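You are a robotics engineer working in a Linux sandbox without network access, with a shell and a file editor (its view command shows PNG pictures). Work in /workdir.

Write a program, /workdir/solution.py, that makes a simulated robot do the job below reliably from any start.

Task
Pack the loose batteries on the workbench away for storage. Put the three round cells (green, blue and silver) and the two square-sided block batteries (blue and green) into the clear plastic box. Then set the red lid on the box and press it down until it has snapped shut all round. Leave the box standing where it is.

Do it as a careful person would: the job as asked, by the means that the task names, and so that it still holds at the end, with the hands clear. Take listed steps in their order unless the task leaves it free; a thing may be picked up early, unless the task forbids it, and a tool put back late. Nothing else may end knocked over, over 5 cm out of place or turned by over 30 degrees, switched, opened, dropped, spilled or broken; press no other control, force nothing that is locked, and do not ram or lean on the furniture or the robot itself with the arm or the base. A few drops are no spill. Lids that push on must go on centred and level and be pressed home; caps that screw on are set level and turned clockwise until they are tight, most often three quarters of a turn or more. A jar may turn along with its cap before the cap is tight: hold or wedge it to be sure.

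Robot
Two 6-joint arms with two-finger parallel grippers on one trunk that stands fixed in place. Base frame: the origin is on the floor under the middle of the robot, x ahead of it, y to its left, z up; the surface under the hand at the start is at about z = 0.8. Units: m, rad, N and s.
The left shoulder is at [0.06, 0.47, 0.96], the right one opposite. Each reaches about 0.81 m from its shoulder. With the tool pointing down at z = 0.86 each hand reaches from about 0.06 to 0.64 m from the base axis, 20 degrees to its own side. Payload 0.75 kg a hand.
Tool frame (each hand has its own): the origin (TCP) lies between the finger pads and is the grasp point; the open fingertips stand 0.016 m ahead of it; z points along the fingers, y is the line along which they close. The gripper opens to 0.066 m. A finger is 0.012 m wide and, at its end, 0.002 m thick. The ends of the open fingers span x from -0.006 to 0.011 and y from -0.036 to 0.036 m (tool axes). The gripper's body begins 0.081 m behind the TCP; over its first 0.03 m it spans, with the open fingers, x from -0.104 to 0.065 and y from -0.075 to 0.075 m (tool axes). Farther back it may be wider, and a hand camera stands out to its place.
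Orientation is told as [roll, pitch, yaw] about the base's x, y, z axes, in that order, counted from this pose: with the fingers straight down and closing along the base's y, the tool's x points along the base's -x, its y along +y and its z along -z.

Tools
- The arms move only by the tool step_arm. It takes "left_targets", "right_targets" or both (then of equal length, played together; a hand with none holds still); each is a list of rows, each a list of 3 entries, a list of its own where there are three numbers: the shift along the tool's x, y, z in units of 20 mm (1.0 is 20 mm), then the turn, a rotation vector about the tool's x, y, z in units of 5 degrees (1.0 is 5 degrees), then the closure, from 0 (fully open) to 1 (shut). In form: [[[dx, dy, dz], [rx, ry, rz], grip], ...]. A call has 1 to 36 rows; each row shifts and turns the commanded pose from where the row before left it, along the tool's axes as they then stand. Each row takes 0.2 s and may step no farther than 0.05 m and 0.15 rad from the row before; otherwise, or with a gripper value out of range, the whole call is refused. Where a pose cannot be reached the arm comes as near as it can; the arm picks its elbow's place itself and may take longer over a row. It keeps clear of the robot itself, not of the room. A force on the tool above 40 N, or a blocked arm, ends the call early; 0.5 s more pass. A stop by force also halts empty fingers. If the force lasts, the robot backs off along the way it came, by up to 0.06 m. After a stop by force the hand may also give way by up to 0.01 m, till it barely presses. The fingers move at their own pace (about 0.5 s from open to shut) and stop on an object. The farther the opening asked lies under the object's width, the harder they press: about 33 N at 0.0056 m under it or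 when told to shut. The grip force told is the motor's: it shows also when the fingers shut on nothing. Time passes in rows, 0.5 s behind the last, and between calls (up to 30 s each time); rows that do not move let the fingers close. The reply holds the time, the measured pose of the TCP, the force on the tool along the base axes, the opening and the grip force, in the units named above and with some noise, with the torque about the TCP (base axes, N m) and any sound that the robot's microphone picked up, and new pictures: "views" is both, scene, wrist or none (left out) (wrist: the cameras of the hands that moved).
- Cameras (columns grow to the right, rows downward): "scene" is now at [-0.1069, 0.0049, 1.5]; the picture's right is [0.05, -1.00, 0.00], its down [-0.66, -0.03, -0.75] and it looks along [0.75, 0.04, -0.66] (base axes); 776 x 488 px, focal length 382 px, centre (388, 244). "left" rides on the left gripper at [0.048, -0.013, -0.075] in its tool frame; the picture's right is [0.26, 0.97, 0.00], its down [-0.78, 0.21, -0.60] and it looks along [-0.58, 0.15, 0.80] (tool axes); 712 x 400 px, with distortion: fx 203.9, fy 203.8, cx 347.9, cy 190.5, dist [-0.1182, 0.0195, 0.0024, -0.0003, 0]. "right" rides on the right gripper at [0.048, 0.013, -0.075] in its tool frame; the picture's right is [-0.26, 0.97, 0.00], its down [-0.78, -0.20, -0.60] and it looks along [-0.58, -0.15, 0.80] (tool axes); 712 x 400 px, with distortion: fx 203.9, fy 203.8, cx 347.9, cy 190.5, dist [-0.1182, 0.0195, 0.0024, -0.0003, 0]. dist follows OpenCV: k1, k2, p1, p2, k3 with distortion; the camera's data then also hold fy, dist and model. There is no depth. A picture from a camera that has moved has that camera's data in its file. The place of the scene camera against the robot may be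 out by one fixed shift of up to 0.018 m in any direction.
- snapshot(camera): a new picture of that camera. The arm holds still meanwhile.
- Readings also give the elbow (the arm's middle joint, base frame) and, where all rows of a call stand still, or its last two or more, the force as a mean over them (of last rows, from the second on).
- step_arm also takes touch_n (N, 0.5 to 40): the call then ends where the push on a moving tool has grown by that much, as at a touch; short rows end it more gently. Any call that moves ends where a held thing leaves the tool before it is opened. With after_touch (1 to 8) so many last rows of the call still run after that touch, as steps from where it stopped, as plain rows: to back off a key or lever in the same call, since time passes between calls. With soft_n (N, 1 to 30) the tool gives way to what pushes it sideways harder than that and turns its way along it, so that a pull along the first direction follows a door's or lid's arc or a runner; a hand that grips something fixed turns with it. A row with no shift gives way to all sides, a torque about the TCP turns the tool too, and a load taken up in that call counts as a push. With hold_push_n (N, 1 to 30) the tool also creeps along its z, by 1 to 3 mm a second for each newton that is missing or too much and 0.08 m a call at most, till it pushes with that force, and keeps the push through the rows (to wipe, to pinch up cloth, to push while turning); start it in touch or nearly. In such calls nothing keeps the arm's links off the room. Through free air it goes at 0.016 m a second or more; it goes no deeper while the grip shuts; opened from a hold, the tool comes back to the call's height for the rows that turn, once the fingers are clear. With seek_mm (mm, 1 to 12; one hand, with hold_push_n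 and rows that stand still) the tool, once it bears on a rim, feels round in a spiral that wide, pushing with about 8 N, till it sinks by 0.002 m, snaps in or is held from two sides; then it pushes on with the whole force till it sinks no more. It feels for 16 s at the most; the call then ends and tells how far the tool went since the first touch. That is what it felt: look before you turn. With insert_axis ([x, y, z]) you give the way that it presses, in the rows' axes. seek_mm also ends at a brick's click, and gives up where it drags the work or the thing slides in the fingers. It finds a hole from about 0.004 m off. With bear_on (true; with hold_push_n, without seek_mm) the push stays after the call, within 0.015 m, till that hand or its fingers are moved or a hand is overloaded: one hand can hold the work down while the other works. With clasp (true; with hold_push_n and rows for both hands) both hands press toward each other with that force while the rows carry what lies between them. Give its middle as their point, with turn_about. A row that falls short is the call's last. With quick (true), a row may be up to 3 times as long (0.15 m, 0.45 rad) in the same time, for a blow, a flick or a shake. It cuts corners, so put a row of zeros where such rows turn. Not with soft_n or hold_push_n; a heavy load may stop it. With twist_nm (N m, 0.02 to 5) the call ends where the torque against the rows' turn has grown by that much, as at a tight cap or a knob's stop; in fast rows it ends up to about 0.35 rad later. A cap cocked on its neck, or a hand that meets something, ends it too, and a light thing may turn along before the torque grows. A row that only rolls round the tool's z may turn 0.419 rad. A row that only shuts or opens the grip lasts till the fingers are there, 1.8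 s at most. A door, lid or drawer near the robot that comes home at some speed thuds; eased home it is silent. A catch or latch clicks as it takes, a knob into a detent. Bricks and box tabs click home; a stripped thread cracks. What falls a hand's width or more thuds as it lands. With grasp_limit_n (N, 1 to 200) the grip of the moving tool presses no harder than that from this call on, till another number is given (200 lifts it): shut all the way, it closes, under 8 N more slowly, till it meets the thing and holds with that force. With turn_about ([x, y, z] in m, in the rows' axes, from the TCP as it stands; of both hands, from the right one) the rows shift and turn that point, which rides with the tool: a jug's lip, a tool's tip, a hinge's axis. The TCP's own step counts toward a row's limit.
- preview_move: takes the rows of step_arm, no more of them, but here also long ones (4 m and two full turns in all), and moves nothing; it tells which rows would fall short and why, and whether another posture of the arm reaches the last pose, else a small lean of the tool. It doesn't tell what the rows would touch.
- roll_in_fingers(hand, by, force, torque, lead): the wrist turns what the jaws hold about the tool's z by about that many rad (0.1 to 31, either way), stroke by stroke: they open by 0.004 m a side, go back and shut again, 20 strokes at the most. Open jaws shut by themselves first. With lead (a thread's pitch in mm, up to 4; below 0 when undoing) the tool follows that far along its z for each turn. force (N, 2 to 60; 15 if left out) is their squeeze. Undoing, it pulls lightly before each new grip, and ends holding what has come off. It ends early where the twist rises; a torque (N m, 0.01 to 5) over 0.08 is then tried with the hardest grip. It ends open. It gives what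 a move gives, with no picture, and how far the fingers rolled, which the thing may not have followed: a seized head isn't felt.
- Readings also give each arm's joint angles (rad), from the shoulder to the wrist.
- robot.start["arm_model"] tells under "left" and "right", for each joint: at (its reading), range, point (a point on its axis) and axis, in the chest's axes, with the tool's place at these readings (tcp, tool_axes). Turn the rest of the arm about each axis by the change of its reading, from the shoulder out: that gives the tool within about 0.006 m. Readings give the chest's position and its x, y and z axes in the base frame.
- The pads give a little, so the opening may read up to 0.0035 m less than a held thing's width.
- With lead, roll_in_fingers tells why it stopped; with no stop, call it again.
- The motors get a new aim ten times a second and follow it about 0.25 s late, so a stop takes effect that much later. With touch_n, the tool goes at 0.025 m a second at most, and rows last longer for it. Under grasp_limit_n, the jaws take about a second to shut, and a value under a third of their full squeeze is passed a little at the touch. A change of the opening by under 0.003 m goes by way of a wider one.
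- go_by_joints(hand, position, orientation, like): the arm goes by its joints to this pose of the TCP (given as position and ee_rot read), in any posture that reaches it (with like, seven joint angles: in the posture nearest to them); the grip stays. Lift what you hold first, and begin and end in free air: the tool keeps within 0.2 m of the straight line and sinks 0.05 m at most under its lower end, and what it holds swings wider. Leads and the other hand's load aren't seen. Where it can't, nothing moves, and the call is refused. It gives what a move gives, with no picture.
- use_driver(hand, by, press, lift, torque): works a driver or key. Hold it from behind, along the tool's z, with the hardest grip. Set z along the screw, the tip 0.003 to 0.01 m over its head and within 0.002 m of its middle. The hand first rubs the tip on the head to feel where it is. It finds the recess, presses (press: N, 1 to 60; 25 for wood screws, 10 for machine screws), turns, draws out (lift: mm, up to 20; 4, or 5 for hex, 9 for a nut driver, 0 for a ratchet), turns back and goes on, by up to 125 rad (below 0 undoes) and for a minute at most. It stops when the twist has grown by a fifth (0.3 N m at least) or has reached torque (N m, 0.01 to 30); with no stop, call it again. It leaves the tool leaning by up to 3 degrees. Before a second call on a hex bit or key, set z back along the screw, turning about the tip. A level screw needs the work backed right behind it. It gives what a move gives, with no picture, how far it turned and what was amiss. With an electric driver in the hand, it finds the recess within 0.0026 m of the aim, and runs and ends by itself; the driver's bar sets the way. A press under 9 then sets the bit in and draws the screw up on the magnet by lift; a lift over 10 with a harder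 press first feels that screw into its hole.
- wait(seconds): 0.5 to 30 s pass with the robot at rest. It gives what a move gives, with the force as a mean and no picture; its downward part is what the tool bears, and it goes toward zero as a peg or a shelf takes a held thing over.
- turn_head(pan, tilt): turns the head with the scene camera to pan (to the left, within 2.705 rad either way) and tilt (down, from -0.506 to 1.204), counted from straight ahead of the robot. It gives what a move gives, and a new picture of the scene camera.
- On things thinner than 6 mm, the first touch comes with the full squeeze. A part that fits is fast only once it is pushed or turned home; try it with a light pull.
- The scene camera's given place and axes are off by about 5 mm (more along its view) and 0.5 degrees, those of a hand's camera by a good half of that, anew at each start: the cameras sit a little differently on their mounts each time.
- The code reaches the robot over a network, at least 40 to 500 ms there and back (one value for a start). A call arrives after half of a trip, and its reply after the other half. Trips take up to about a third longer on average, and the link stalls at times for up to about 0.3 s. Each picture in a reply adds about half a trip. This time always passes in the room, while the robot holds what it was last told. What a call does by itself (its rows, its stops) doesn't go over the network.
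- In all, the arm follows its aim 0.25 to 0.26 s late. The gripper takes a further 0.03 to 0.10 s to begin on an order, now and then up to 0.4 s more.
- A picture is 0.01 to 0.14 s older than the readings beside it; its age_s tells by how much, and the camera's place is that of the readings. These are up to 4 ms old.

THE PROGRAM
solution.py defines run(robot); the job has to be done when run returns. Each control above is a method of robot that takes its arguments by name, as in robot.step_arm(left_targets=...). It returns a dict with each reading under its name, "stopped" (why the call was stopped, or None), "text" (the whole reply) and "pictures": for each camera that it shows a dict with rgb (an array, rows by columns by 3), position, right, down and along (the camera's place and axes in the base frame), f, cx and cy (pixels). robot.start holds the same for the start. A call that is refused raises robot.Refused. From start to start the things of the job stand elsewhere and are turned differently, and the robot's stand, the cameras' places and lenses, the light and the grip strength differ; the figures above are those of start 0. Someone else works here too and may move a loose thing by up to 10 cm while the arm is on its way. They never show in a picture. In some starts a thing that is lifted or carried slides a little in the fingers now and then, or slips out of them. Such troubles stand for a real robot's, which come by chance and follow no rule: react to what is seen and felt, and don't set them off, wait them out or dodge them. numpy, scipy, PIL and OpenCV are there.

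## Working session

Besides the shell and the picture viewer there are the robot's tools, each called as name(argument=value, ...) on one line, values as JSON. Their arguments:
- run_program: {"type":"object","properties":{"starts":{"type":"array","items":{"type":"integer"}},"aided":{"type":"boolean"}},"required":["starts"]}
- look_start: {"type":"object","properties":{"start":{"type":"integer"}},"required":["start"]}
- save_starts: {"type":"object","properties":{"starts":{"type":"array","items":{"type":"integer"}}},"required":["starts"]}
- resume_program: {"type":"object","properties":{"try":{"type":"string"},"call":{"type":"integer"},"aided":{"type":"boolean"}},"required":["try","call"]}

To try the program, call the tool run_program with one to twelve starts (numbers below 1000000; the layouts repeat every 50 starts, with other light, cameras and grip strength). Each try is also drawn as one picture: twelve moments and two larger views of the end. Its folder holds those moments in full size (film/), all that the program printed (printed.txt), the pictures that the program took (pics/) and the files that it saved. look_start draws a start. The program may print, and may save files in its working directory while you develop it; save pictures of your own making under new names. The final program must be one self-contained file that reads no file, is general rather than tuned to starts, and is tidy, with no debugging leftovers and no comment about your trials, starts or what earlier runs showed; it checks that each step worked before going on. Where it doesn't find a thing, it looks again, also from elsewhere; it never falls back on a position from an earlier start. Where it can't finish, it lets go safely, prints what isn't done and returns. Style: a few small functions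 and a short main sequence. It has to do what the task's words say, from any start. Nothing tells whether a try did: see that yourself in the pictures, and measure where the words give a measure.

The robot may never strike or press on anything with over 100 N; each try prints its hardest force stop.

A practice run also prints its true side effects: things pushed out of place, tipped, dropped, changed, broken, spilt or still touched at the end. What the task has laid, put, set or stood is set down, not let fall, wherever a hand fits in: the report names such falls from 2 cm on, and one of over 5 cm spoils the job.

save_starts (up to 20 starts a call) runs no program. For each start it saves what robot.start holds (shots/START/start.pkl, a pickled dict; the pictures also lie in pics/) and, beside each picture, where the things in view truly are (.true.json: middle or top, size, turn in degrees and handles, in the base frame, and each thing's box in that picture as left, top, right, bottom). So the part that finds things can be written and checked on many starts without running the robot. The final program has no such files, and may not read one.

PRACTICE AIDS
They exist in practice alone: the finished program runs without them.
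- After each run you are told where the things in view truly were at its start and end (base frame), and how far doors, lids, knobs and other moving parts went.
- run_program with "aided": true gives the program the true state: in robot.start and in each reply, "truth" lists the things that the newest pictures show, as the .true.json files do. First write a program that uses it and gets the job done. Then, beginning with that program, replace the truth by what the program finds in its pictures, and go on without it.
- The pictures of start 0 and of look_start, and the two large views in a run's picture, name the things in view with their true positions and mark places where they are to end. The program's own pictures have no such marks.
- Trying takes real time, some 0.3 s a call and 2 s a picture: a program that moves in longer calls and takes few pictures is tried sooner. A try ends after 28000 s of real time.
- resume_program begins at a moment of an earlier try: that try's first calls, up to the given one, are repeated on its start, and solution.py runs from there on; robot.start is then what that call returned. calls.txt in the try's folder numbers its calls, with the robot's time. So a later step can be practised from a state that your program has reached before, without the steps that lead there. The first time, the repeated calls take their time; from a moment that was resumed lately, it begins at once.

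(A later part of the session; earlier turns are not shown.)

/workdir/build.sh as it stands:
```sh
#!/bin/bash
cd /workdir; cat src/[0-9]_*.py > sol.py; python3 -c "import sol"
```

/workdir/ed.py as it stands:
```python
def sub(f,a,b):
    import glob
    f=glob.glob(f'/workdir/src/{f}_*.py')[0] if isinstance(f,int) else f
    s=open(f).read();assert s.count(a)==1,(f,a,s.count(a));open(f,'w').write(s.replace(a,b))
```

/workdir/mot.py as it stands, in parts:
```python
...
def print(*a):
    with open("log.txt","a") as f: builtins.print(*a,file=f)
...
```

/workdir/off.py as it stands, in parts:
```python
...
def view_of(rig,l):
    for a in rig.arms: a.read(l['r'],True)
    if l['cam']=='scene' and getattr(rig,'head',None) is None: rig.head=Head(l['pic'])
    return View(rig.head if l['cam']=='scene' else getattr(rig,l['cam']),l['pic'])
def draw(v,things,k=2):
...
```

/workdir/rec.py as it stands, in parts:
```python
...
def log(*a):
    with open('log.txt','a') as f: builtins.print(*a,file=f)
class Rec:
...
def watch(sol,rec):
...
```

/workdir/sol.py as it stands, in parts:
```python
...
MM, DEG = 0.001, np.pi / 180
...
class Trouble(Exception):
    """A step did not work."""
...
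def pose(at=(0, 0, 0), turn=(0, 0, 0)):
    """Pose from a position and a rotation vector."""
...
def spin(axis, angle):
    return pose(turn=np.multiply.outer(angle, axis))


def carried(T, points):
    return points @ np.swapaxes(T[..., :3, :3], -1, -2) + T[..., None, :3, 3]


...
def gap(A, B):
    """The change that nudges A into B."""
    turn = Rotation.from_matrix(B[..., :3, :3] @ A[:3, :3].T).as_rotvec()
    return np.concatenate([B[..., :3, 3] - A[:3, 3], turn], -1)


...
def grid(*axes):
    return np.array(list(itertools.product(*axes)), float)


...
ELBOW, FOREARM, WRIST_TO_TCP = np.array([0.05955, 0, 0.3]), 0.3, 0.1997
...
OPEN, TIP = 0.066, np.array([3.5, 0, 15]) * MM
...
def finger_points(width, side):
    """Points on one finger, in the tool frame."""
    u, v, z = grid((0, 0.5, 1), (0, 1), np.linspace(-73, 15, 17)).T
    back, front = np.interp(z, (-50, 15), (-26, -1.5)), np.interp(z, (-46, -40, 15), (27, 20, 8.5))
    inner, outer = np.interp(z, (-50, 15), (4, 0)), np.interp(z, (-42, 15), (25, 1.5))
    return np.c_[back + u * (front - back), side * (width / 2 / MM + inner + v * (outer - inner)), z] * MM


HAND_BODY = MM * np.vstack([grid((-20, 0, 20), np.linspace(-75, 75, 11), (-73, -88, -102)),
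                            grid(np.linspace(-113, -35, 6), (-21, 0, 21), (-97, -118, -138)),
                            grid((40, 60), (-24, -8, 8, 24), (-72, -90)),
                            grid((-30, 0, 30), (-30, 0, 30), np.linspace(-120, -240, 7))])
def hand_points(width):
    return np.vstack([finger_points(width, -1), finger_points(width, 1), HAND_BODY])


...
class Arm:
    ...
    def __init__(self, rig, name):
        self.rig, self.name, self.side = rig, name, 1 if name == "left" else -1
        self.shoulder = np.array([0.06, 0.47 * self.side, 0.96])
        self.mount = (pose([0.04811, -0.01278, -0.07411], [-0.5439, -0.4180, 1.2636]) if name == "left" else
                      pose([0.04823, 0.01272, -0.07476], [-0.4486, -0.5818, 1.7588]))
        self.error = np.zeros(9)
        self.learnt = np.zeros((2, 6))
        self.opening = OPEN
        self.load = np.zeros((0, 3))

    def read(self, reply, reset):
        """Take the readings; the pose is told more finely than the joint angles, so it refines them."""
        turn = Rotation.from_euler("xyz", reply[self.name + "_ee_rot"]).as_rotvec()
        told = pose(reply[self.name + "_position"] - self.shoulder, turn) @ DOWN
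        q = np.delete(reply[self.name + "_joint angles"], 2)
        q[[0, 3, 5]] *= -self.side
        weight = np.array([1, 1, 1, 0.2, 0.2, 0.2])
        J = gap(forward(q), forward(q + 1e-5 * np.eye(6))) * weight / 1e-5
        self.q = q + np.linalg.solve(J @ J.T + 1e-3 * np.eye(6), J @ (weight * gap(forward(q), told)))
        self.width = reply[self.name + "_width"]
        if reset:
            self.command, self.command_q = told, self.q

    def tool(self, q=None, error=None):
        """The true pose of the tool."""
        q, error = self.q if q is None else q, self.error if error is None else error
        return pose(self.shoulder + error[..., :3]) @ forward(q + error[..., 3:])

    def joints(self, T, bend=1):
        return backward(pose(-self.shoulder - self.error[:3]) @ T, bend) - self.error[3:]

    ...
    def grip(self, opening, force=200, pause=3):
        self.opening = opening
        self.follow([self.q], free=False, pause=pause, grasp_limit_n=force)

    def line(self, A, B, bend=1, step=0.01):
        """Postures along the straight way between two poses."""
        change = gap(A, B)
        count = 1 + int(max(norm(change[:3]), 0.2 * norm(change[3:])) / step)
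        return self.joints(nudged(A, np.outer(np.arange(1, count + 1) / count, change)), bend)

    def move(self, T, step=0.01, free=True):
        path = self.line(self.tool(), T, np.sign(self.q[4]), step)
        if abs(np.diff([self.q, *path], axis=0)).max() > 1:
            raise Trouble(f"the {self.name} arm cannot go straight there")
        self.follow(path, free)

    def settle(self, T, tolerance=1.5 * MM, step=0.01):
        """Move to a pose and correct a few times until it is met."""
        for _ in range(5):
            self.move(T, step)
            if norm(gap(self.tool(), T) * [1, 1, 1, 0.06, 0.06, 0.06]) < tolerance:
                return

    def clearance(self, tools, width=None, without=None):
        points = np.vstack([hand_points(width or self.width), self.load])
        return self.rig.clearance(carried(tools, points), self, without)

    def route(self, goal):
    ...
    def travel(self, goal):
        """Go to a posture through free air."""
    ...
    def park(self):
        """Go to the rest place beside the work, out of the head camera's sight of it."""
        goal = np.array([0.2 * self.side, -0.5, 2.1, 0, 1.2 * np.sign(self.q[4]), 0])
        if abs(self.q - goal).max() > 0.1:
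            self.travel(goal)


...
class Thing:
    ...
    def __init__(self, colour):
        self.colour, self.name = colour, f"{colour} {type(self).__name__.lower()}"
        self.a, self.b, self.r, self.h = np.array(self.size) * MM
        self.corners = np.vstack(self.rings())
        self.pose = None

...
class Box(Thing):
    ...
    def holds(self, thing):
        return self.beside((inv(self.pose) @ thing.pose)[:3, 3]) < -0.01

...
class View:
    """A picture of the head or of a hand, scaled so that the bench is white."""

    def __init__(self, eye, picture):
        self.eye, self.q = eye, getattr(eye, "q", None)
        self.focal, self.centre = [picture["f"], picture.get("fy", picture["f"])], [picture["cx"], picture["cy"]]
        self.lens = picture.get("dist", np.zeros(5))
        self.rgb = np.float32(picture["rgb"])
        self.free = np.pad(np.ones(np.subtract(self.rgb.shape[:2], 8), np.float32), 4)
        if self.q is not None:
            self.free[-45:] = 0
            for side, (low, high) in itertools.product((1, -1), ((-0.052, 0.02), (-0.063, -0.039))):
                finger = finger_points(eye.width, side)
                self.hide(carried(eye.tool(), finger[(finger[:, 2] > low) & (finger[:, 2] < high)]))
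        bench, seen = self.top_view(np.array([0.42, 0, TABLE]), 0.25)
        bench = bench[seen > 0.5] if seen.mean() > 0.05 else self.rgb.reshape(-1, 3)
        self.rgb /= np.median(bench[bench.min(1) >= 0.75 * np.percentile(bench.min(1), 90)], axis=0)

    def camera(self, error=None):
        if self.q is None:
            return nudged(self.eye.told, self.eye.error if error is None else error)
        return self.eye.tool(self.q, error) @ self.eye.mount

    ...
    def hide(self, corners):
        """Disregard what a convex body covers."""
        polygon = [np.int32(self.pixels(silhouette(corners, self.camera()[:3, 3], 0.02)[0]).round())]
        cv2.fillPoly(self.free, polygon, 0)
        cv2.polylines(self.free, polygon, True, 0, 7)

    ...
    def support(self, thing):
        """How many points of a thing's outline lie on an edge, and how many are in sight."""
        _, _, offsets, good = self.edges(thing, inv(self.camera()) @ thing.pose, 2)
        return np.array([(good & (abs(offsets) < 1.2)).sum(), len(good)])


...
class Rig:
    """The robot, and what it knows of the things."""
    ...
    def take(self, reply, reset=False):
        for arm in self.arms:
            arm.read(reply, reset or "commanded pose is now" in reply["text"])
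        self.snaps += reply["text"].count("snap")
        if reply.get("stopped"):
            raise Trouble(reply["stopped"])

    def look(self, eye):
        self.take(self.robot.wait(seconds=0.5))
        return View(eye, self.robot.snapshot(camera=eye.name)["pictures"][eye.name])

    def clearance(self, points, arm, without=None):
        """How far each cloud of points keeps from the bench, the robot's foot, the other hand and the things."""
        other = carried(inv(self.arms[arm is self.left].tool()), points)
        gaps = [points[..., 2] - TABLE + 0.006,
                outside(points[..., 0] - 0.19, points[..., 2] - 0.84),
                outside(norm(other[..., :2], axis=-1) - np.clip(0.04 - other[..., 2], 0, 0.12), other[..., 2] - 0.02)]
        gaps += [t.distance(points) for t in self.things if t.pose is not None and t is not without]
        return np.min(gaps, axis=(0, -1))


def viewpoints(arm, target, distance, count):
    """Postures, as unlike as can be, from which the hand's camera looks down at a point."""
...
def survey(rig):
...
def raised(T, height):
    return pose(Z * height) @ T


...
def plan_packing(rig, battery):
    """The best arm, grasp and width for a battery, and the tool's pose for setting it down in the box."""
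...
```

```bash
cd /workdir && cat >> src/7_pack.py <<'E'
def approach(rig, battery):
    """Bring a hand over a battery, looking and planning anew until it lies under that hand."""
    for looks in range(5):
        arm, grasp, width, place = plan_packing(rig, battery)
        if looks and norm(gap(arm.tool(), raised(grasp, 0.05)) * [1, 1, 1, 0.03, 0.03, 0.03]) < 0.015:
            return arm, grasp, width, place
        rig.other(arm).park()
        arm.opening = OPEN
        arm.travel(arm.joints(raised(grasp, 0.05)))
        if not locate([rig.look(arm), rig.look(rig.head)], battery):
            raise Trouble(f"the {battery.name} is not where it was")
    raise Trouble(f"the {battery.name} does not lie still")


def pack(rig, battery):
    """Take a battery and set it down in the box."""
    arm, grasp, width, place = approach(rig, battery)
    berth = inv(rig.box.pose) @ place
    arm.opening = width + 0.018
    arm.settle(raised(grasp, 0.025), 2 * MM)
    arm.settle(grasp, 2 * MM, free=False)
    arm.seize(battery, width)
    arm.move(raised(grasp, 0.03))
    arm.travel(arm.joints(raised(place, 0.075)))
    if not locate([rig.look(arm), rig.look(rig.head)], rig.box):
        raise Trouble("the box is not where it was")
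    place = rig.box.pose @ berth
    arm.settle(raised(place, 0.065), 2.5 * MM)
    arm.move(raised(place, 0.015))
    arm.settle(place, 2 * MM, free=False)
    arm.release(width + 0.005)
    arm.move(raised(place, 0.075), free=False)


E
python3 - <<'E'
from ed import sub
sub(2,"        self.load = np.zeros((0, 3))\n","        self.held = self.hold = None\n")
sub(2,"""            self.command, self.command_q = told, self.q
""","""            self.command, self.command_q = told, self.q
        if self.held:
            self.held.pose = self.tool() @ self.hold
""")
sub(2,'''    def line(self''','''    def seize(self, thing, width):
        """Shut the fingers on a thing, gently at first."""
        self.grip(0, force=8, pause=7)
        self.grip(0)
        if not width - 0.006 < self.width < width + 0.004:
            raise Trouble(f"the fingers missed the {thing.name}")
        self.held, self.hold = thing, inv(self.tool()) @ thing.pose

    def release(self, opening):
        self.held = None
        self.grip(opening, pause=5)

    def line(self''')
sub(2,"tolerance=1.5 * MM, step=0.01):","tolerance=1.5 * MM, step=0.01, free=True):")
sub(2,"self.move(T, step)","self.move(T, step, free)")
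sub(2,"for _ in range(5):","for _ in range(5 if free else 2):")
sub(2,'''        points = np.vstack([hand_points(width or self.width), self.load])
        return self.rig.clearance(carried(tools, points), self, without)
''','''        points = hand_points(width or max(self.width, self.opening))
        if self.held:
            points = np.vstack([points, carried(self.hold, self.held.corners)])
        return self.rig.clearance(carried(tools, points), self, without or self.held)

    def blinds(self, eye):
        """Convex bodies of this arm that may block a camera's sight."""
        fingers = [finger_points(self.width, side) for side in (1, -1)]
        bodies = [f[(f[:, 2] > low) & (f[:, 2] < high)] for f in fingers for low, high in ((-0.041, 0.02), (-0.063, -0.039))]
        if eye is not self:
            elbow = pose(self.shoulder) @ spin(Z, self.q[0]) @ spin(Y, self.q[1]) @ pose(ELBOW) @ spin(Y, self.q[2])
            bodies += [*fingers, HAND_BODY, carried(inv(self.tool()) @ elbow, grid((-0.04, 0.04), (-0.04, 0.04), (-0.04, 0.34)))]
        return [carried(self.tool(), body) for body in bodies]
''')
sub(4,'''            for side, (low, high) in itertools.product((1, -1), ((-0.052, 0.02), (-0.063, -0.039))):
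                finger = finger_points(eye.width, side)
                self.hide(carried(eye.tool(), finger[(finger[:, 2] > low) & (finger[:, 2] < high)]))
''','''        for body in blinds:
            self.hide(body)
''')
sub(4,"def __init__(self, eye, picture):","def __init__(self, eye, picture, blinds):")
sub(4,'''        polygon = [np''','''        if carried(inv(self.camera()), corners)[:, 2].mean() < 0:
            return
        polygon = [np''')
sub(5,'''        return View(eye, self.robot.snapshot(camera=eye.name)["pictures"][eye.name])
''','''        picture = self.robot.snapshot(camera=eye.name)["pictures"][eye.name]
        return View(eye, picture, self.left.blinds(eye) + self.right.blinds(eye))

    def other(self, arm):
        return self.right if arm is self.left else self.left
''')
sub(5,"self.arms[arm is self.left]","self.other(arm)")
sub(5,'''        if reply.get("stopped"):''','''        for arm in self.arms:
            if arm.held and arm.width < 0.006:
                lost, arm.held = arm.held, None
                raise Trouble(f"the {lost.name} slipped out of the fingers")
        if reply.get("stopped"):''')
sub('off.py',"    return View(rig.head if l['cam']=='scene' else getattr(rig,l['cam']),l['pic'])","    e=rig.head if l['cam']=='scene' else getattr(rig,l['cam'])\n    return View(e,l['pic'],rig.left.blinds(e)+rig.right.blinds(e))")
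E
cat >> rec.py <<'E'
    oldl=sol.locate;oldm=sol.match
    def match(views,thing,near,reach):
        s,p=oldm(views,thing,near,reach);rec.score=s;return s,p
    def locate(views,thing,*a,**k):
        t0=time.time();ok=oldl(views,thing,*a,**k)
        log('  loc',rec.n,'pic',rec.np-1,thing.name,ok,'%.2f'%rec.score,describe(sol,rec,thing),['%d/%d'%tuple(v.support(thing)) for v in views] if thing.pose is not None else '','%.1fs'%(time.time()-t0));return ok
    sol.locate=locate;sol.match=match
def true_thing(rec,t):
    n={'Lid':'lid','Box':'clear spares box','Dish':'steel parts dish','Cell':t.colour+' rechargeable cell'}.get(type(t).__name__)
    c=[v for k,v in rec.T.items() if (k==n if n else 'block' in k)]
    return min(c,key=lambda v:np.linalg.norm(v['centre']-t.pose[:3,3])) if c else None
def describe(sol,rec,t):
    if t.pose is None: return 'none'
    cell=isinstance(t,sol.Cell);v=t.pose[:3,2*cell];y=np.degrees(np.arctan2(v[1],v[0]))+90*cell;tr=true_thing(rec,t)
    s='%s yaw %.1f tilt %.1f'%(t.pose[:3,3].round(4),y,np.degrees(np.arccos(np.clip(t.pose[2,2],-1,1))))
    return s+(' ERR %s %.1f tt %s'%(((t.pose[:3,3]-tr['centre'])*1e3).round(1),(y-tr.get('yaw',0)+90)%180-90,tr.get('tilt')) if tr else '')
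def inbox(rec):
    if 'clear spares box' not in rec.T: return
    b=rec.T['clear spares box'];a=np.radians(b['yaw']);R=np.array([[np.cos(a),np.sin(a),0],[-np.sin(a),np.cos(a),0],[0,0,1]])
    log('## box',b['centre'],b['yaw'],b.get('tilt'),*[(k[:6],(R@np.subtract(t['centre'],[*b['centre'][:2],.8])*1e3).round().astype(int).tolist(),int((t.get('yaw',0)-b['yaw']+90)%180-90),t.get('tilt')) for k,t in rec.T.items() if 'cell' in k or 'block' in k or k=='lid'])
E
cat > solution.py <<'E'
import sys
sys.path.insert(0,'/workdir')
import sol
from rec import *
def run(robot):
    rec=Rec(robot);watch(sol,rec);rig=sol.Rig(rec)
    sol.survey(rig)
    for b in rig.batteries:
        log('==',b.name)
        try: sol.pack(rig,b)
        except sol.Trouble as e: log('TROUBLE',e);print(e);return
        a=min(rig.arms,key=lambda a:abs(a.tool()[1,3]));a.opening=sol.OPEN
        a.travel(sol.viewpoints(a,rig.box.pose[:3,3],0.2,1)[0]);V=[rig.look(a)];rig.look(rig.head)
        for t in rig.batteries:
            if rig.box.holds(t): sol.locate(V,t,rig.box.pose[:3,3],0.07)
        inbox(rec)
E
./build.sh
```

```text
(no output)
```

run_program(starts=[0,1,2,11], aided=true)

```text
start 0: the program ran to its end; ended at 144 s after 73 calls; force stops 0; side effects: cell silver is still touched; picture: runs/020_start0/film.png
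truly, at the start (base frame, m): green rechargeable cell middle [0.5, 0.1, 0.807], turned 0.0 degrees; clear spares box middle [0.382, -0.017, 0.83], turned -171.0 degrees; blue rechargeable cell middle [0.44, 0.1, 0.807], turned 0.0 degrees; silver rechargeable cell middle [0.38, 0.1, 0.807], turned 0.0 degrees; block battery middle [0.545, 0.098, 0.824], turned -146.0 degrees; block battery middle [0.363, -0.104, 0.824], turned 168.0 degrees; lid middle [0.41, -0.24, 0.85], turned -90.0 degrees; steel parts dish middle [0.41, -0.24, 0.821], turned -90.0 degrees; soldering iron cord middle [0.628, -0.045, 0.808]; brass wool tip cleaner middle [0.66, -0.215, 0.814], turned -90.0 degrees; red spare board middle [0.6, 0.095, 0.804], turned -79.0 degrees; circuit board with a cold joint middle [0.65, -0.33, 0.806], turned -84.0 degrees
truly, at the end (base frame, m): green rechargeable cell middle [0.5, 0.1, 0.807], turned 0.0 degrees; clear spares box middle [0.382, -0.017, 0.83], turned -171.0 degrees; blue rechargeable cell middle [0.44, 0.1, 0.807], turned 0.0 degrees; silver rechargeable cell middle [0.432, -0.009, 0.885], turned 9.0 degrees; block battery middle [0.545, 0.098, 0.824], turned -146.0 degrees; block battery middle [0.363, -0.104, 0.824], turned 168.0 degrees; soldering iron cord middle [0.628, -0.045, 0.808]; red spare board middle [0.6, 0.095, 0.804], turned -79.0 degrees; lid middle [0.41, -0.24, 0.85], turned -90.0 degrees; steel parts dish middle [0.41, -0.24, 0.821], turned -90.0 degrees; heat dial middle [0.73, 0.0, 0.83], turned to -125.0 degrees (shut -125.0, open 125.0); soldering station switch middle [0.734, 0.038, 0.827], turned to -10.0 degrees (shut -10.0, open 10.0); brass wool tip cleaner middle [0.66, -0.215, 0.814], turned -90.0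 degrees; soldering iron middle [0.75, -0.135, 0.838], turned 90.0 degrees; cross screwdriver middle [0.74, 0.155, 0.815], turned -6.0 degrees; touch stylus middle [0.681, 0.231, 0.804], turned 104.0 degrees
truly, parts that move: parts scale tare button slides from 0 (shut) to 2 (open) mm: -0 at the start, -0 to -0 on the way, -0 at the end; heat dial turns from -125 (shut) to 125 (open) degrees: -125 at the start, -125 to -125 on the way, -125 at the end; soldering station switch turns from -10 (shut) to 10 (open) degrees: -10 at the start, -10 to -10 on the way, -10 at the end
the box is not where it was

start 1: the program ran to its end; ended at 380 s after 187 calls; force stops 0; side effects: none; picture: runs/020_start1/film.png
truly, at the start (base frame, m): green rechargeable cell middle [0.4, 0.2, 0.807], turned 0.0 degrees; clear spares box middle [0.291, 0.062, 0.83], turned 54.0 degrees; blue rechargeable cell middle [0.34, 0.2, 0.807], turned 0.0 degrees; silver rechargeable cell middle [0.28, 0.2, 0.807], turned 0.0 degrees; block battery middle [0.449, 0.159, 0.824], turned 173.0 degrees; block battery middle [0.413, -0.002, 0.824], turned -159.0 degrees; lid middle [0.31, -0.14, 0.85], turned -90.0 degrees; steel parts dish middle [0.31, -0.14, 0.821], turned -90.0 degrees; red spare board middle [0.5, 0.195, 0.804], turned -79.0 degrees; soldering iron cord middle [0.528, 0.055, 0.808]; touch stylus middle [0.581, 0.331, 0.804], turned 104.0 degrees; brass wool tip cleaner middle [0.56, -0.115, 0.814], turned -90.0 degrees; marker pen middle [0.56, 0.43, 0.809], turned -20.0 degrees; cross screwdriver middle [0.64, 0.255, 0.815], turned -6.0 degrees; black spare board middle [0.495, 0.505, 0.804], turned -116.0 degrees; circuit board with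 a cold joint middle [0.55, -0.23, 0.806], turned -84.0 degrees
truly, at the end (base frame, m): green rechargeable cell middle [0.289, 0.061, 0.811], turned 46.0 degrees; clear spares box middle [0.29, 0.062, 0.83], turned 56.0 degrees; blue rechargeable cell middle [0.275, 0.04, 0.811], turned 47.0 degrees; silver rechargeable cell middle [0.261, 0.018, 0.811], turned 59.0 degrees; block battery middle [0.321, 0.108, 0.828], turned 152.0 degrees; block battery middle [0.311, 0.081, 0.828], turned 176.0 degrees; lid middle [0.31, -0.14, 0.85], turned -90.0 degrees; soldering iron cord middle [0.528, 0.055, 0.808]; steel parts dish middle [0.31, -0.14, 0.821], turned -90.0 degrees; red spare board middle [0.5, 0.195, 0.804], turned -79.0 degrees; large nut middle [0.488, -0.09, 0.803], turned -90.0 degrees; large washer middle [0.503, -0.125, 0.801], turned -10.0 degrees; purple spare board middle [0.495, -0.405, 0.804], turned -113.0 degrees; heat dial middle [0.63, 0.1, 0.83], turned to -125.0 degrees (shut -125.0, open 125.0); brass wool tip cleaner middle [0.56, -0.115, 0.814], turned -90.0 degrees; wing nut middle [0.508, -0.165, 0.807], turned -50.0 degrees
truly, parts that move: parts scale tare button slides from 0 (shut) to 2 (open) mm: -0 at the start, -0 to -0 on the way, -0 at the end; heat dial turns from -125 (shut) to 125 (open) degrees: -125 at the start, -125 to -125 on the way, -125 at the end; soldering station switch turns from -10 (shut) to 10 (open) degrees: -10 at the start, -10 to -10 on the way, -10 at the end

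start 2: the program ran to its end; ended at 139 s after 64 calls; force stops 0; side effects: none; picture: runs/020_start2/film.png
truly, at the start (base frame, m): green rechargeable cell middle [0.5, 0.15, 0.807], turned 0.0 degrees; clear spares box middle [0.391, 0.015, 0.83], turned -68.0 degrees; blue rechargeable cell middle [0.44, 0.15, 0.807], turned 0.0 degrees; silver rechargeable cell middle [0.38, 0.15, 0.807], turned 0.0 degrees; block battery middle [0.503, 0.096, 0.824], turned -17.0 degrees; block battery middle [0.522, -0.025, 0.824], turned -8.0 degrees; lid middle [0.41, -0.19, 0.85], turned -90.0 degrees; steel parts dish middle [0.41, -0.19, 0.821], turned -90.0 degrees; red spare board middle [0.6, 0.145, 0.804], turned -79.0 degrees
truly, at the end (base frame, m): green rechargeable cell middle [0.5, 0.15, 0.807], turned 0.0 degrees; clear spares box middle [0.391, 0.015, 0.83], turned -68.0 degrees; blue rechargeable cell middle [0.44, 0.15, 0.807], turned 0.0 degrees; silver rechargeable cell middle [0.397, 0.131, 0.807], turned 7.0 degrees; block battery middle [0.503, 0.096, 0.824], turned -17.0 degrees; block battery middle [0.522, -0.025, 0.824], turned -8.0 degrees; red spare board middle [0.6, 0.145, 0.804], turned -79.0 degrees; soldering iron cord middle [0.628, 0.005, 0.808]; lid middle [0.41, -0.19, 0.85], turned -90.0 degrees; steel parts dish middle [0.41, -0.19, 0.821], turned -90.0 degrees; large nut middle [0.588, -0.14, 0.803], turned -90.0 degrees; heat dial middle [0.73, 0.05, 0.83], turned to -125.0 degrees (shut -125.0, open 125.0); soldering station switch middle [0.734, 0.088, 0.827], turned to -10.0 degrees (shut -10.0, open 10.0); touch stylus middle [0.681, 0.281, 0.804], turned 104.0 degrees; cross screwdriver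 middle [0.74, 0.205, 0.815], turned -6.0 degrees; purple spare board middle [0.595, -0.455, 0.804], turned -113.0 degrees
truly, parts that move: parts scale tare button slides from 0 (shut) to 2 (open) mm: -0 at the start, -0 to -0 on the way, -0 at the end; heat dial turns from -125 (shut) to 125 (open) degrees: -125 at the start, -125 to -125 on the way, -125 at the end; soldering station switch turns from -10 (shut) to 10 (open) degrees: -10 at the start, -10 to -10 on the way, -10 at the end
the silver cell slipped out of the fingers

start 11: the program ran to its end; ended at 336 s after 189 calls; force stops 0; side effects: none; picture: runs/020_start11/film.png
truly, at the start (base frame, m): green rechargeable cell middle [0.4, 0.2, 0.807], turned 0.0 degrees; clear spares box middle [0.322, 0.068, 0.83], turned 90.0 degrees; blue rechargeable cell middle [0.34, 0.2, 0.807], turned 0.0 degrees; silver rechargeable cell middle [0.28, 0.2, 0.807], turned 0.0 degrees; block battery middle [0.461, 0.194, 0.824], turned -19.0 degrees; block battery middle [0.437, 0.024, 0.824], turned -83.0 degrees; lid middle [0.31, -0.14, 0.85], turned -90.0 degrees; steel parts dish middle [0.31, -0.14, 0.821], turned -90.0 degrees; soldering iron cord middle [0.528, 0.055, 0.808]; brass wool tip cleaner middle [0.56, -0.115, 0.814], turned -90.0 degrees; red spare board middle [0.5, 0.195, 0.804], turned -79.0 degrees; soldering iron middle [0.65, -0.035, 0.838], turned 90.0 degrees; circuit board with a cold joint middle [0.55, -0.23, 0.806], turned -84.0 degrees; heat dial middle [0.63, 0.1, 0.83], turned to -125.0 degrees (shut -125.0, open 125.0); touch stylus middle [0.581, 0.331, 0.804], turned 104.0 degrees; solder reel middle [0.645, -0.115, 0.813], turned -77.0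 degrees
truly, at the end (base frame, m): green rechargeable cell middle [0.332, 0.055, 0.811], turned 102.0 degrees; clear spares box middle [0.33, 0.065, 0.83], turned 92.0 degrees; blue rechargeable cell middle [0.338, 0.03, 0.811], turned 96.0 degrees; silver rechargeable cell middle [0.333, 0.015, 0.811], turned -86.0 degrees; block battery middle [0.348, 0.102, 0.828], turned -178.0 degrees; block battery middle [0.321, 0.106, 0.828], turned -178.0 degrees; lid middle [0.31, -0.14, 0.85], turned -90.0 degrees; soldering iron cord middle [0.528, 0.055, 0.808]; red spare board middle [0.5, 0.195, 0.804], turned -79.0 degrees; steel parts dish middle [0.31, -0.14, 0.821], turned -90.0 degrees; large nut middle [0.488, -0.09, 0.803], turned -90.0 degrees; large washer middle [0.503, -0.125, 0.801], turned -10.0 degrees; parts scale tare button middle [0.524, -0.625, 0.819], slid to -0.0 (shut 0.0, open 0.002); purple spare board middle [0.495, -0.405, 0.804], turned -113.0 degrees; heat dial middle [0.63, 0.1, 0.83], turned to -125.0 degrees (shut -125.0, open 125.0); brass wool tip cleaner middle [0.56, -0.115, 0.814], turned -90.0 degrees
truly, parts that move: heat dial turns from -125 (shut) to 125 (open) degrees: -125 at the start, -125 to -125 on the way, -125 at the end; parts scale tare button slides from 0 (shut) to 2 (open) mm: -0 at the start, -0 to -0 on the way, -0 at the end; soldering station switch turns from -10 (shut) to 10 (open) degrees: -10 at the start, -10 to -10 on the way, -10 at the end
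```

```bash
cd /workdir && for s in 0 1 2 11; do echo S$s; grep -e '##' -e TROUBLE -e '!' runs/018_start$s/log.txt | cut -c1-260|tail -3; done; grep -e loc -e == runs/018_start0/log.txt | cut -c1-170 | tail -38
```

```text
S0
S1
S2
S11grep: runs/018_start0/log.txt: No such file or directory
grep: runs/018_start1/log.txt: No such file or directory
grep: runs/018_start2/log.txt: No such file or directory
grep: runs/018_start11/log.txt: No such file or directory
grep: runs/018_start0/log.txt: No such file or directory
```

```bash
cd /workdir && for s in 0 2; do echo S$s; sed -n '/==/,$p' runs/020_start$s/log.txt | cut -c1-230 | sed 's/q \[[^]]*\]//'; done; grep -e '##' runs/020_start11/log.txt | cut -c1-230; grep -e loc runs/020_start1/log.txt | sed 's/\[[^]]*\] yaw.*ERR//' | cut -c1-100 | tail -32
```

```text
S0
== silver cell
    mv 54 l [0.3829 0.1022 0.8694] e [ 1.5 -0.1  1.7] [-0.2  0.2  0.3]  F [-3.0, 4.0, -1.7] w 0.066 t 120.3
  loc 58 pic 19 silver cell True 0.74 [0.3803 0.1032 0.8068] yaw 1.5 tilt 90.0 ERR [ 0.3  3.2 -0.2] 1.5 tt 90 ['40/103', '7/9'] 0.3s
    mv 59 l [0.3828 0.0995 0.8464] e [ 2.5 -2.3  3.8] [-0.4 -0.3  0. ]  F [7.0, -5.8, 1.9] w 0.032 t 124.7
    mv 60 l [0.3821 0.0994 0.8449] e [ 1.8 -2.4  2.3] [-0.4 -0.4  0. ]  F [4.0, -3.4, 0.0] w 0.032 t 125.9
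    mv 61 l [0.3812 0.1002 0.844 ] e [ 0.9 -1.6  1.4] [-0.3 -0.2 -0. ]  F [4.5, -3.3, 0.7] w 0.032 t 127.0
    mv 62 l [0.3793 0.1    0.8438] e [-1.  -1.8  1.1] [-0.1 -0.  -0. ]  F [5.4, -5.0, 0.3] w 0.032 t 128.2
    mv 63 l [0.3782 0.1008 0.8425] e [-2.1 -1.  -0.2] [-0.   0.1  0.1]  F [2.2, -0.8, -2.4] w 0.032 t 129.3
    mv 64 l [0.379  0.0993 0.819 ] e [-1.3 -2.5  1.4] [-0.2 -0.1  0.1]  F [0.0, 1.0, -1.9] w 0.032 t 130.9
    mv 65 l [0.3785 0.1002 0.8185] e [-1.8 -1.6  0.8] [ 0.1  0.1 -0.1]  F [-4.1, 5.8, -3.0] w 0.032 t 132.0
    mv 66 l [0.3779 0.0987 0.8196] e [-0.6 -1.5  1.1] [-0.2 -0.   0.1]  F [-0.8, 2.3, 0.4] w 0.0133 t 134.4
    mv 67 l [0.3771 0.0985 0.8199] e [-0.8 -0.2  0.3] [0.  0.2 0. ]  F [1.6, -1.6, -0.4] w 0.0129 t 135.9
    mv 68 l [0.3782 0.1021 0.845 ] e [-2.1  0.3 -2.6] [0.2 0.5 0.1]  F [-3.5, 3.9, -3.4] w 0.0129 t 137.5
    mv 69 l [ 0.43   -0.0098  0.8969] e [-0.8 -1.7  0.2] [-0.  -0.2 -0.2]  F [7.6, -12.4, 0.2] w 0.0129 t 141.4
  loc 73 pic 21 clear box False 0.21 [ 0.3837 -0.0148  0.8298] yaw 9.7 tilt 0.0 ERR [ 1.7  2.2 -0.2] 0.7 tt 0 ['66/217', '129/201'] 0.5s
TROUBLE the box is not where it was
S2
== silver cell
    mv 54 l [0.3817 0.15   0.8677] e [0.7 0.9 0.5] [-0.  -0.1  0.3]  F [-4.8, 4.9, -2.6] w 0.0661 t 124.9
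  loc 58 pic 19 silver cell True 0.77 [0.3799 0.1522 0.8068] yaw 1.8 tilt 90.0 ERR [-0.1  2.2 -0.2] 1.8 tt 90 ['30/106', '6/7'] 0.3s
    mv 59 l [0.3801 0.1482 0.8429] e [ 0.1 -0.5  0.6] [-0.2 -0.3  0. ]  F [0.2, 1.7, -2.3] w 0.0319 t 129.7
    mv 60 l [0.3802 0.147  0.8181] e [ 0.1 -1.7  0.8] [-0.1  0.  -0.1]  F [-1.9, 4.0, -3.2] w 0.0319 t 131.3
    mv 61 l [0.379  0.1456 0.819 ] e [-1.2 -1.4  0.9] [-0.  -0.  -0.1]  F [-4.6, 4.5, -0.4] w 0.0133 t 133.8
    mv 62 l [0.3784 0.1454 0.8193] e [-0.5 -0.1  0.3] [ 0.3 -0.1  0. ]  F [-2.1, 3.7, 0.5] w 0.0129 t 135.4
    mv 63 l [0.3793 0.1468 0.8473] e [-0.8 -1.9  0. ] [-0.  -0.1  0. ]  F [4.1, -4.6, -1.8] w 0.0129 t 137.0
  ! 64 step_arm stopped in row 8 (left hand): the held thing left the tool; the commanded pose is now the measured one ['stopped in row 8 (left hand): the held thing left the tool; the commanded pose is now the measured one']
    mv 64 l [0.4087 0.0961 0.9111] e [  3.  126.7  14.7] [ 3.  17.2 57.8]  F [10.2, -11.2, -0.5] w 0.0 t 139.1
TROUBLE the silver cell slipped out of the fingers
## box [0.32, 0.062, 0.83] 91.0 0 ('green ', [137, -82, 7], 89, 90) ('blue r', [138, -22, 7], 89, 90) ('silver', [-48, 1, 11], -1, 90) ('block0', [130, -143, 24], 70, 0) ('block1', [-40, -116, 24], 6, 0) ('lid', [-202, 14, 50], -1
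## box [0.324, 0.057, 0.83] 92.0 0 ('green ', [140, -81, 7], 88, 90) ('blue r', [-25, -4, 11], 14, 90) ('silver', [-53, 0, 11], 2, 90) ('block0', [132, -142, 24], 69, 0) ('block1', [-37, -112, 24], 5, 0) ('lid', [-196, 21, 50], -2
## box [0.324, 0.057, 0.83] 92.0 0 ('green ', [-8, -3, 11], 10, 90) ('blue r', [-35, -6, 11], 9, 90) ('silver', [-53, 0, 11], 2, 90) ('block0', [132, -142, 24], 69, 0) ('block1', [-37, -112, 24], 5, 0) ('lid', [-196, 21, 50], -2, 
## box [0.326, 0.064, 0.83] 92.0 0 ('green ', [-10, -2, 11], 10, 90) ('blue r', [-35, -6, 11], 4, 90) ('silver', [-50, -1, 11], 2, 90) ('block0', [126, -137, 49], 71, 0) ('block1', [-44, -110, 24], 5, 0) ('lid', [-203, 23, 50], -2
## box [0.33, 0.065, 0.83] 92.0 0 ('green ', [-10, -2, 11], 10, 90) ('blue r', [-35, -7, 11], 4, 90) ('silver', [-50, -1, 11], 2, 90) ('block0', [125, -133, 49], 71, 0) ('block1', [41, 8, 28], -90, 0) ('lid', [-204, 27, 50], -2, 0
  loc 59 pic 19 silver cell True 0.69  [ 0.8  0.2 -0.2] 1.1 tt 90 ['35/106', '5/9'] 0.4s
  loc 71 pic 21 clear box True 0.46  [ 2.  -1.4 -0.2] -0.2 tt 0 ['76/229', '116/207'] 0.5s
  loc 81 pic 23 silver cell True 0.63  [ 2.3 -0.6 -4.2] -7.6 tt 90 ['20/66'] 0.2s
## box [0.29, 0.057, 0.83] 53.0 0 ('green ', [180, -2, 7], -53, 90) ('blue r', [144, 46, 7], -53, 90
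  loc 86 pic 25 blue cell True 0.76  [ 1.6 -0.  -0.2] -0.3 tt 90 ['67/110', '7/7'] 0.3s
  loc 96 pic 27 clear box True 0.51  [ 2.3 -1.2 -0.2] -0.2 tt 0 ['113/246', '115/204'] 0.4s
  loc 107 pic 29 silver cell True 0.58  [-0.5 -3.  -4.2] 2.3 tt 90 ['17/65'] 0.2s
  loc 107 pic 29 blue cell True 0.56  [ 1.  -2.3 -4.2] 0.4 tt 90 ['47/68'] 0.2s
## box [0.29, 0.057, 0.83] 53.0 0 ('green ', [180, -2, 7], -53, 90) ('blue r', [-24, 0, 11], -11, 90
  loc 112 pic 31 green cell True 0.74  [ 1.3  0.7 -0.2] -0.3 tt 90 ['68/108', '7/7'] 0.3s
  loc 122 pic 33 clear box True 0.32  [ 2.2 -1.5 -0.2] -0.3 tt 0 ['109/245', '125/225'] 0.4s
  loc 132 pic 35 silver cell True 0.58  [ 0.2 -2.1 -4.2] 1.0 tt 90 ['15/65'] 0.2s
  loc 132 pic 35 blue cell True 0.51  [ 1.6 -1.7 -4.2] -0.4 tt 90 ['40/68'] 0.2s
  loc 132 pic 35 green cell True 0.57  [ 2.  -1.2 -4.2] 0.3 tt 90 ['40/70'] 0.2s
## box [0.29, 0.057, 0.83] 53.0 0 ('green ', [-1, 0, 11], -11, 90) ('blue r', [-26, 0, 11], -9, 90) 
== blue block
  loc 137 pic 37 blue block True 0.73  [ 1.8 -0.8 -2.1] 0.3 tt 0 ['67/89', '11/12'] 0.2s
  loc 148 pic 39 clear box True 0.26  [ 1.3 -2.5 -0.2] -0.3 tt 0 ['87/189', '159/270'] 0.4s
  loc 159 pic 41 silver cell True 0.60  [ 0.7 -3.5 -4.2] 1.5 tt 90 ['19/66'] 0.2s
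  loc 159 pic 41 blue cell True 0.51  [ 1.3 -2.2 -4.2] -0.4 tt 90 ['43/69'] 0.2s
  loc 159 pic 41 green cell True 0.60  [ 1.7 -1.7 -4.2] -0.3 tt 90 ['52/71'] 0.2s
  loc 159 pic 41 blue block True 0.89  [ 2.7 -2.4 -6.1] 1.8 tt 0 ['38/60'] 0.1s
## box [0.289, 0.062, 0.83] 57.0 0 ('green ', [-1, -1, 11], -11, 90) ('blue r', [-26, 0, 11], -10, 9
== green block
  loc 164 pic 43 green block True 0.80  [ 2.4 -0.5 -2.1] 1.0 tt 0 ['81/104', '5/8'] 0.2s
  loc 175 pic 45 clear box True 0.25  [-0.3 -5.7 -0.2] -0.6 tt 0 ['74/246', '144/297'] 0.4s
  loc 187 pic 47 silver cell True 0.59  [ 0.5 -2.8 -4.2] 0.1 tt 90 ['16/65'] 0.2s
  loc 187 pic 47 blue cell True 0.51  [ 1.7 -2.6 -4.2] -0.6 tt 90 ['40/68'] 0.2s
  loc 187 pic 47 green cell True 0.54  [ 1.9 -2.1 -4.2] -0.4 tt 90 ['45/71'] 0.2s
  loc 187 pic 47 blue block True 0.88  [13.8 25.6 -6.1] -25.4 tt 0 ['37/61'] 0.1s
  loc 187 pic 47 green block True 0.57  [ -1.8 -14.6 -15.2] 85.8 tt 0 ['8/77'] 0.1s
## box [0.29, 0.062, 0.83] 56.0 0 ('green ', [-1, 0, 11], -10, 90) ('blue r', [-27, 0, 11], -9, 90) 
```

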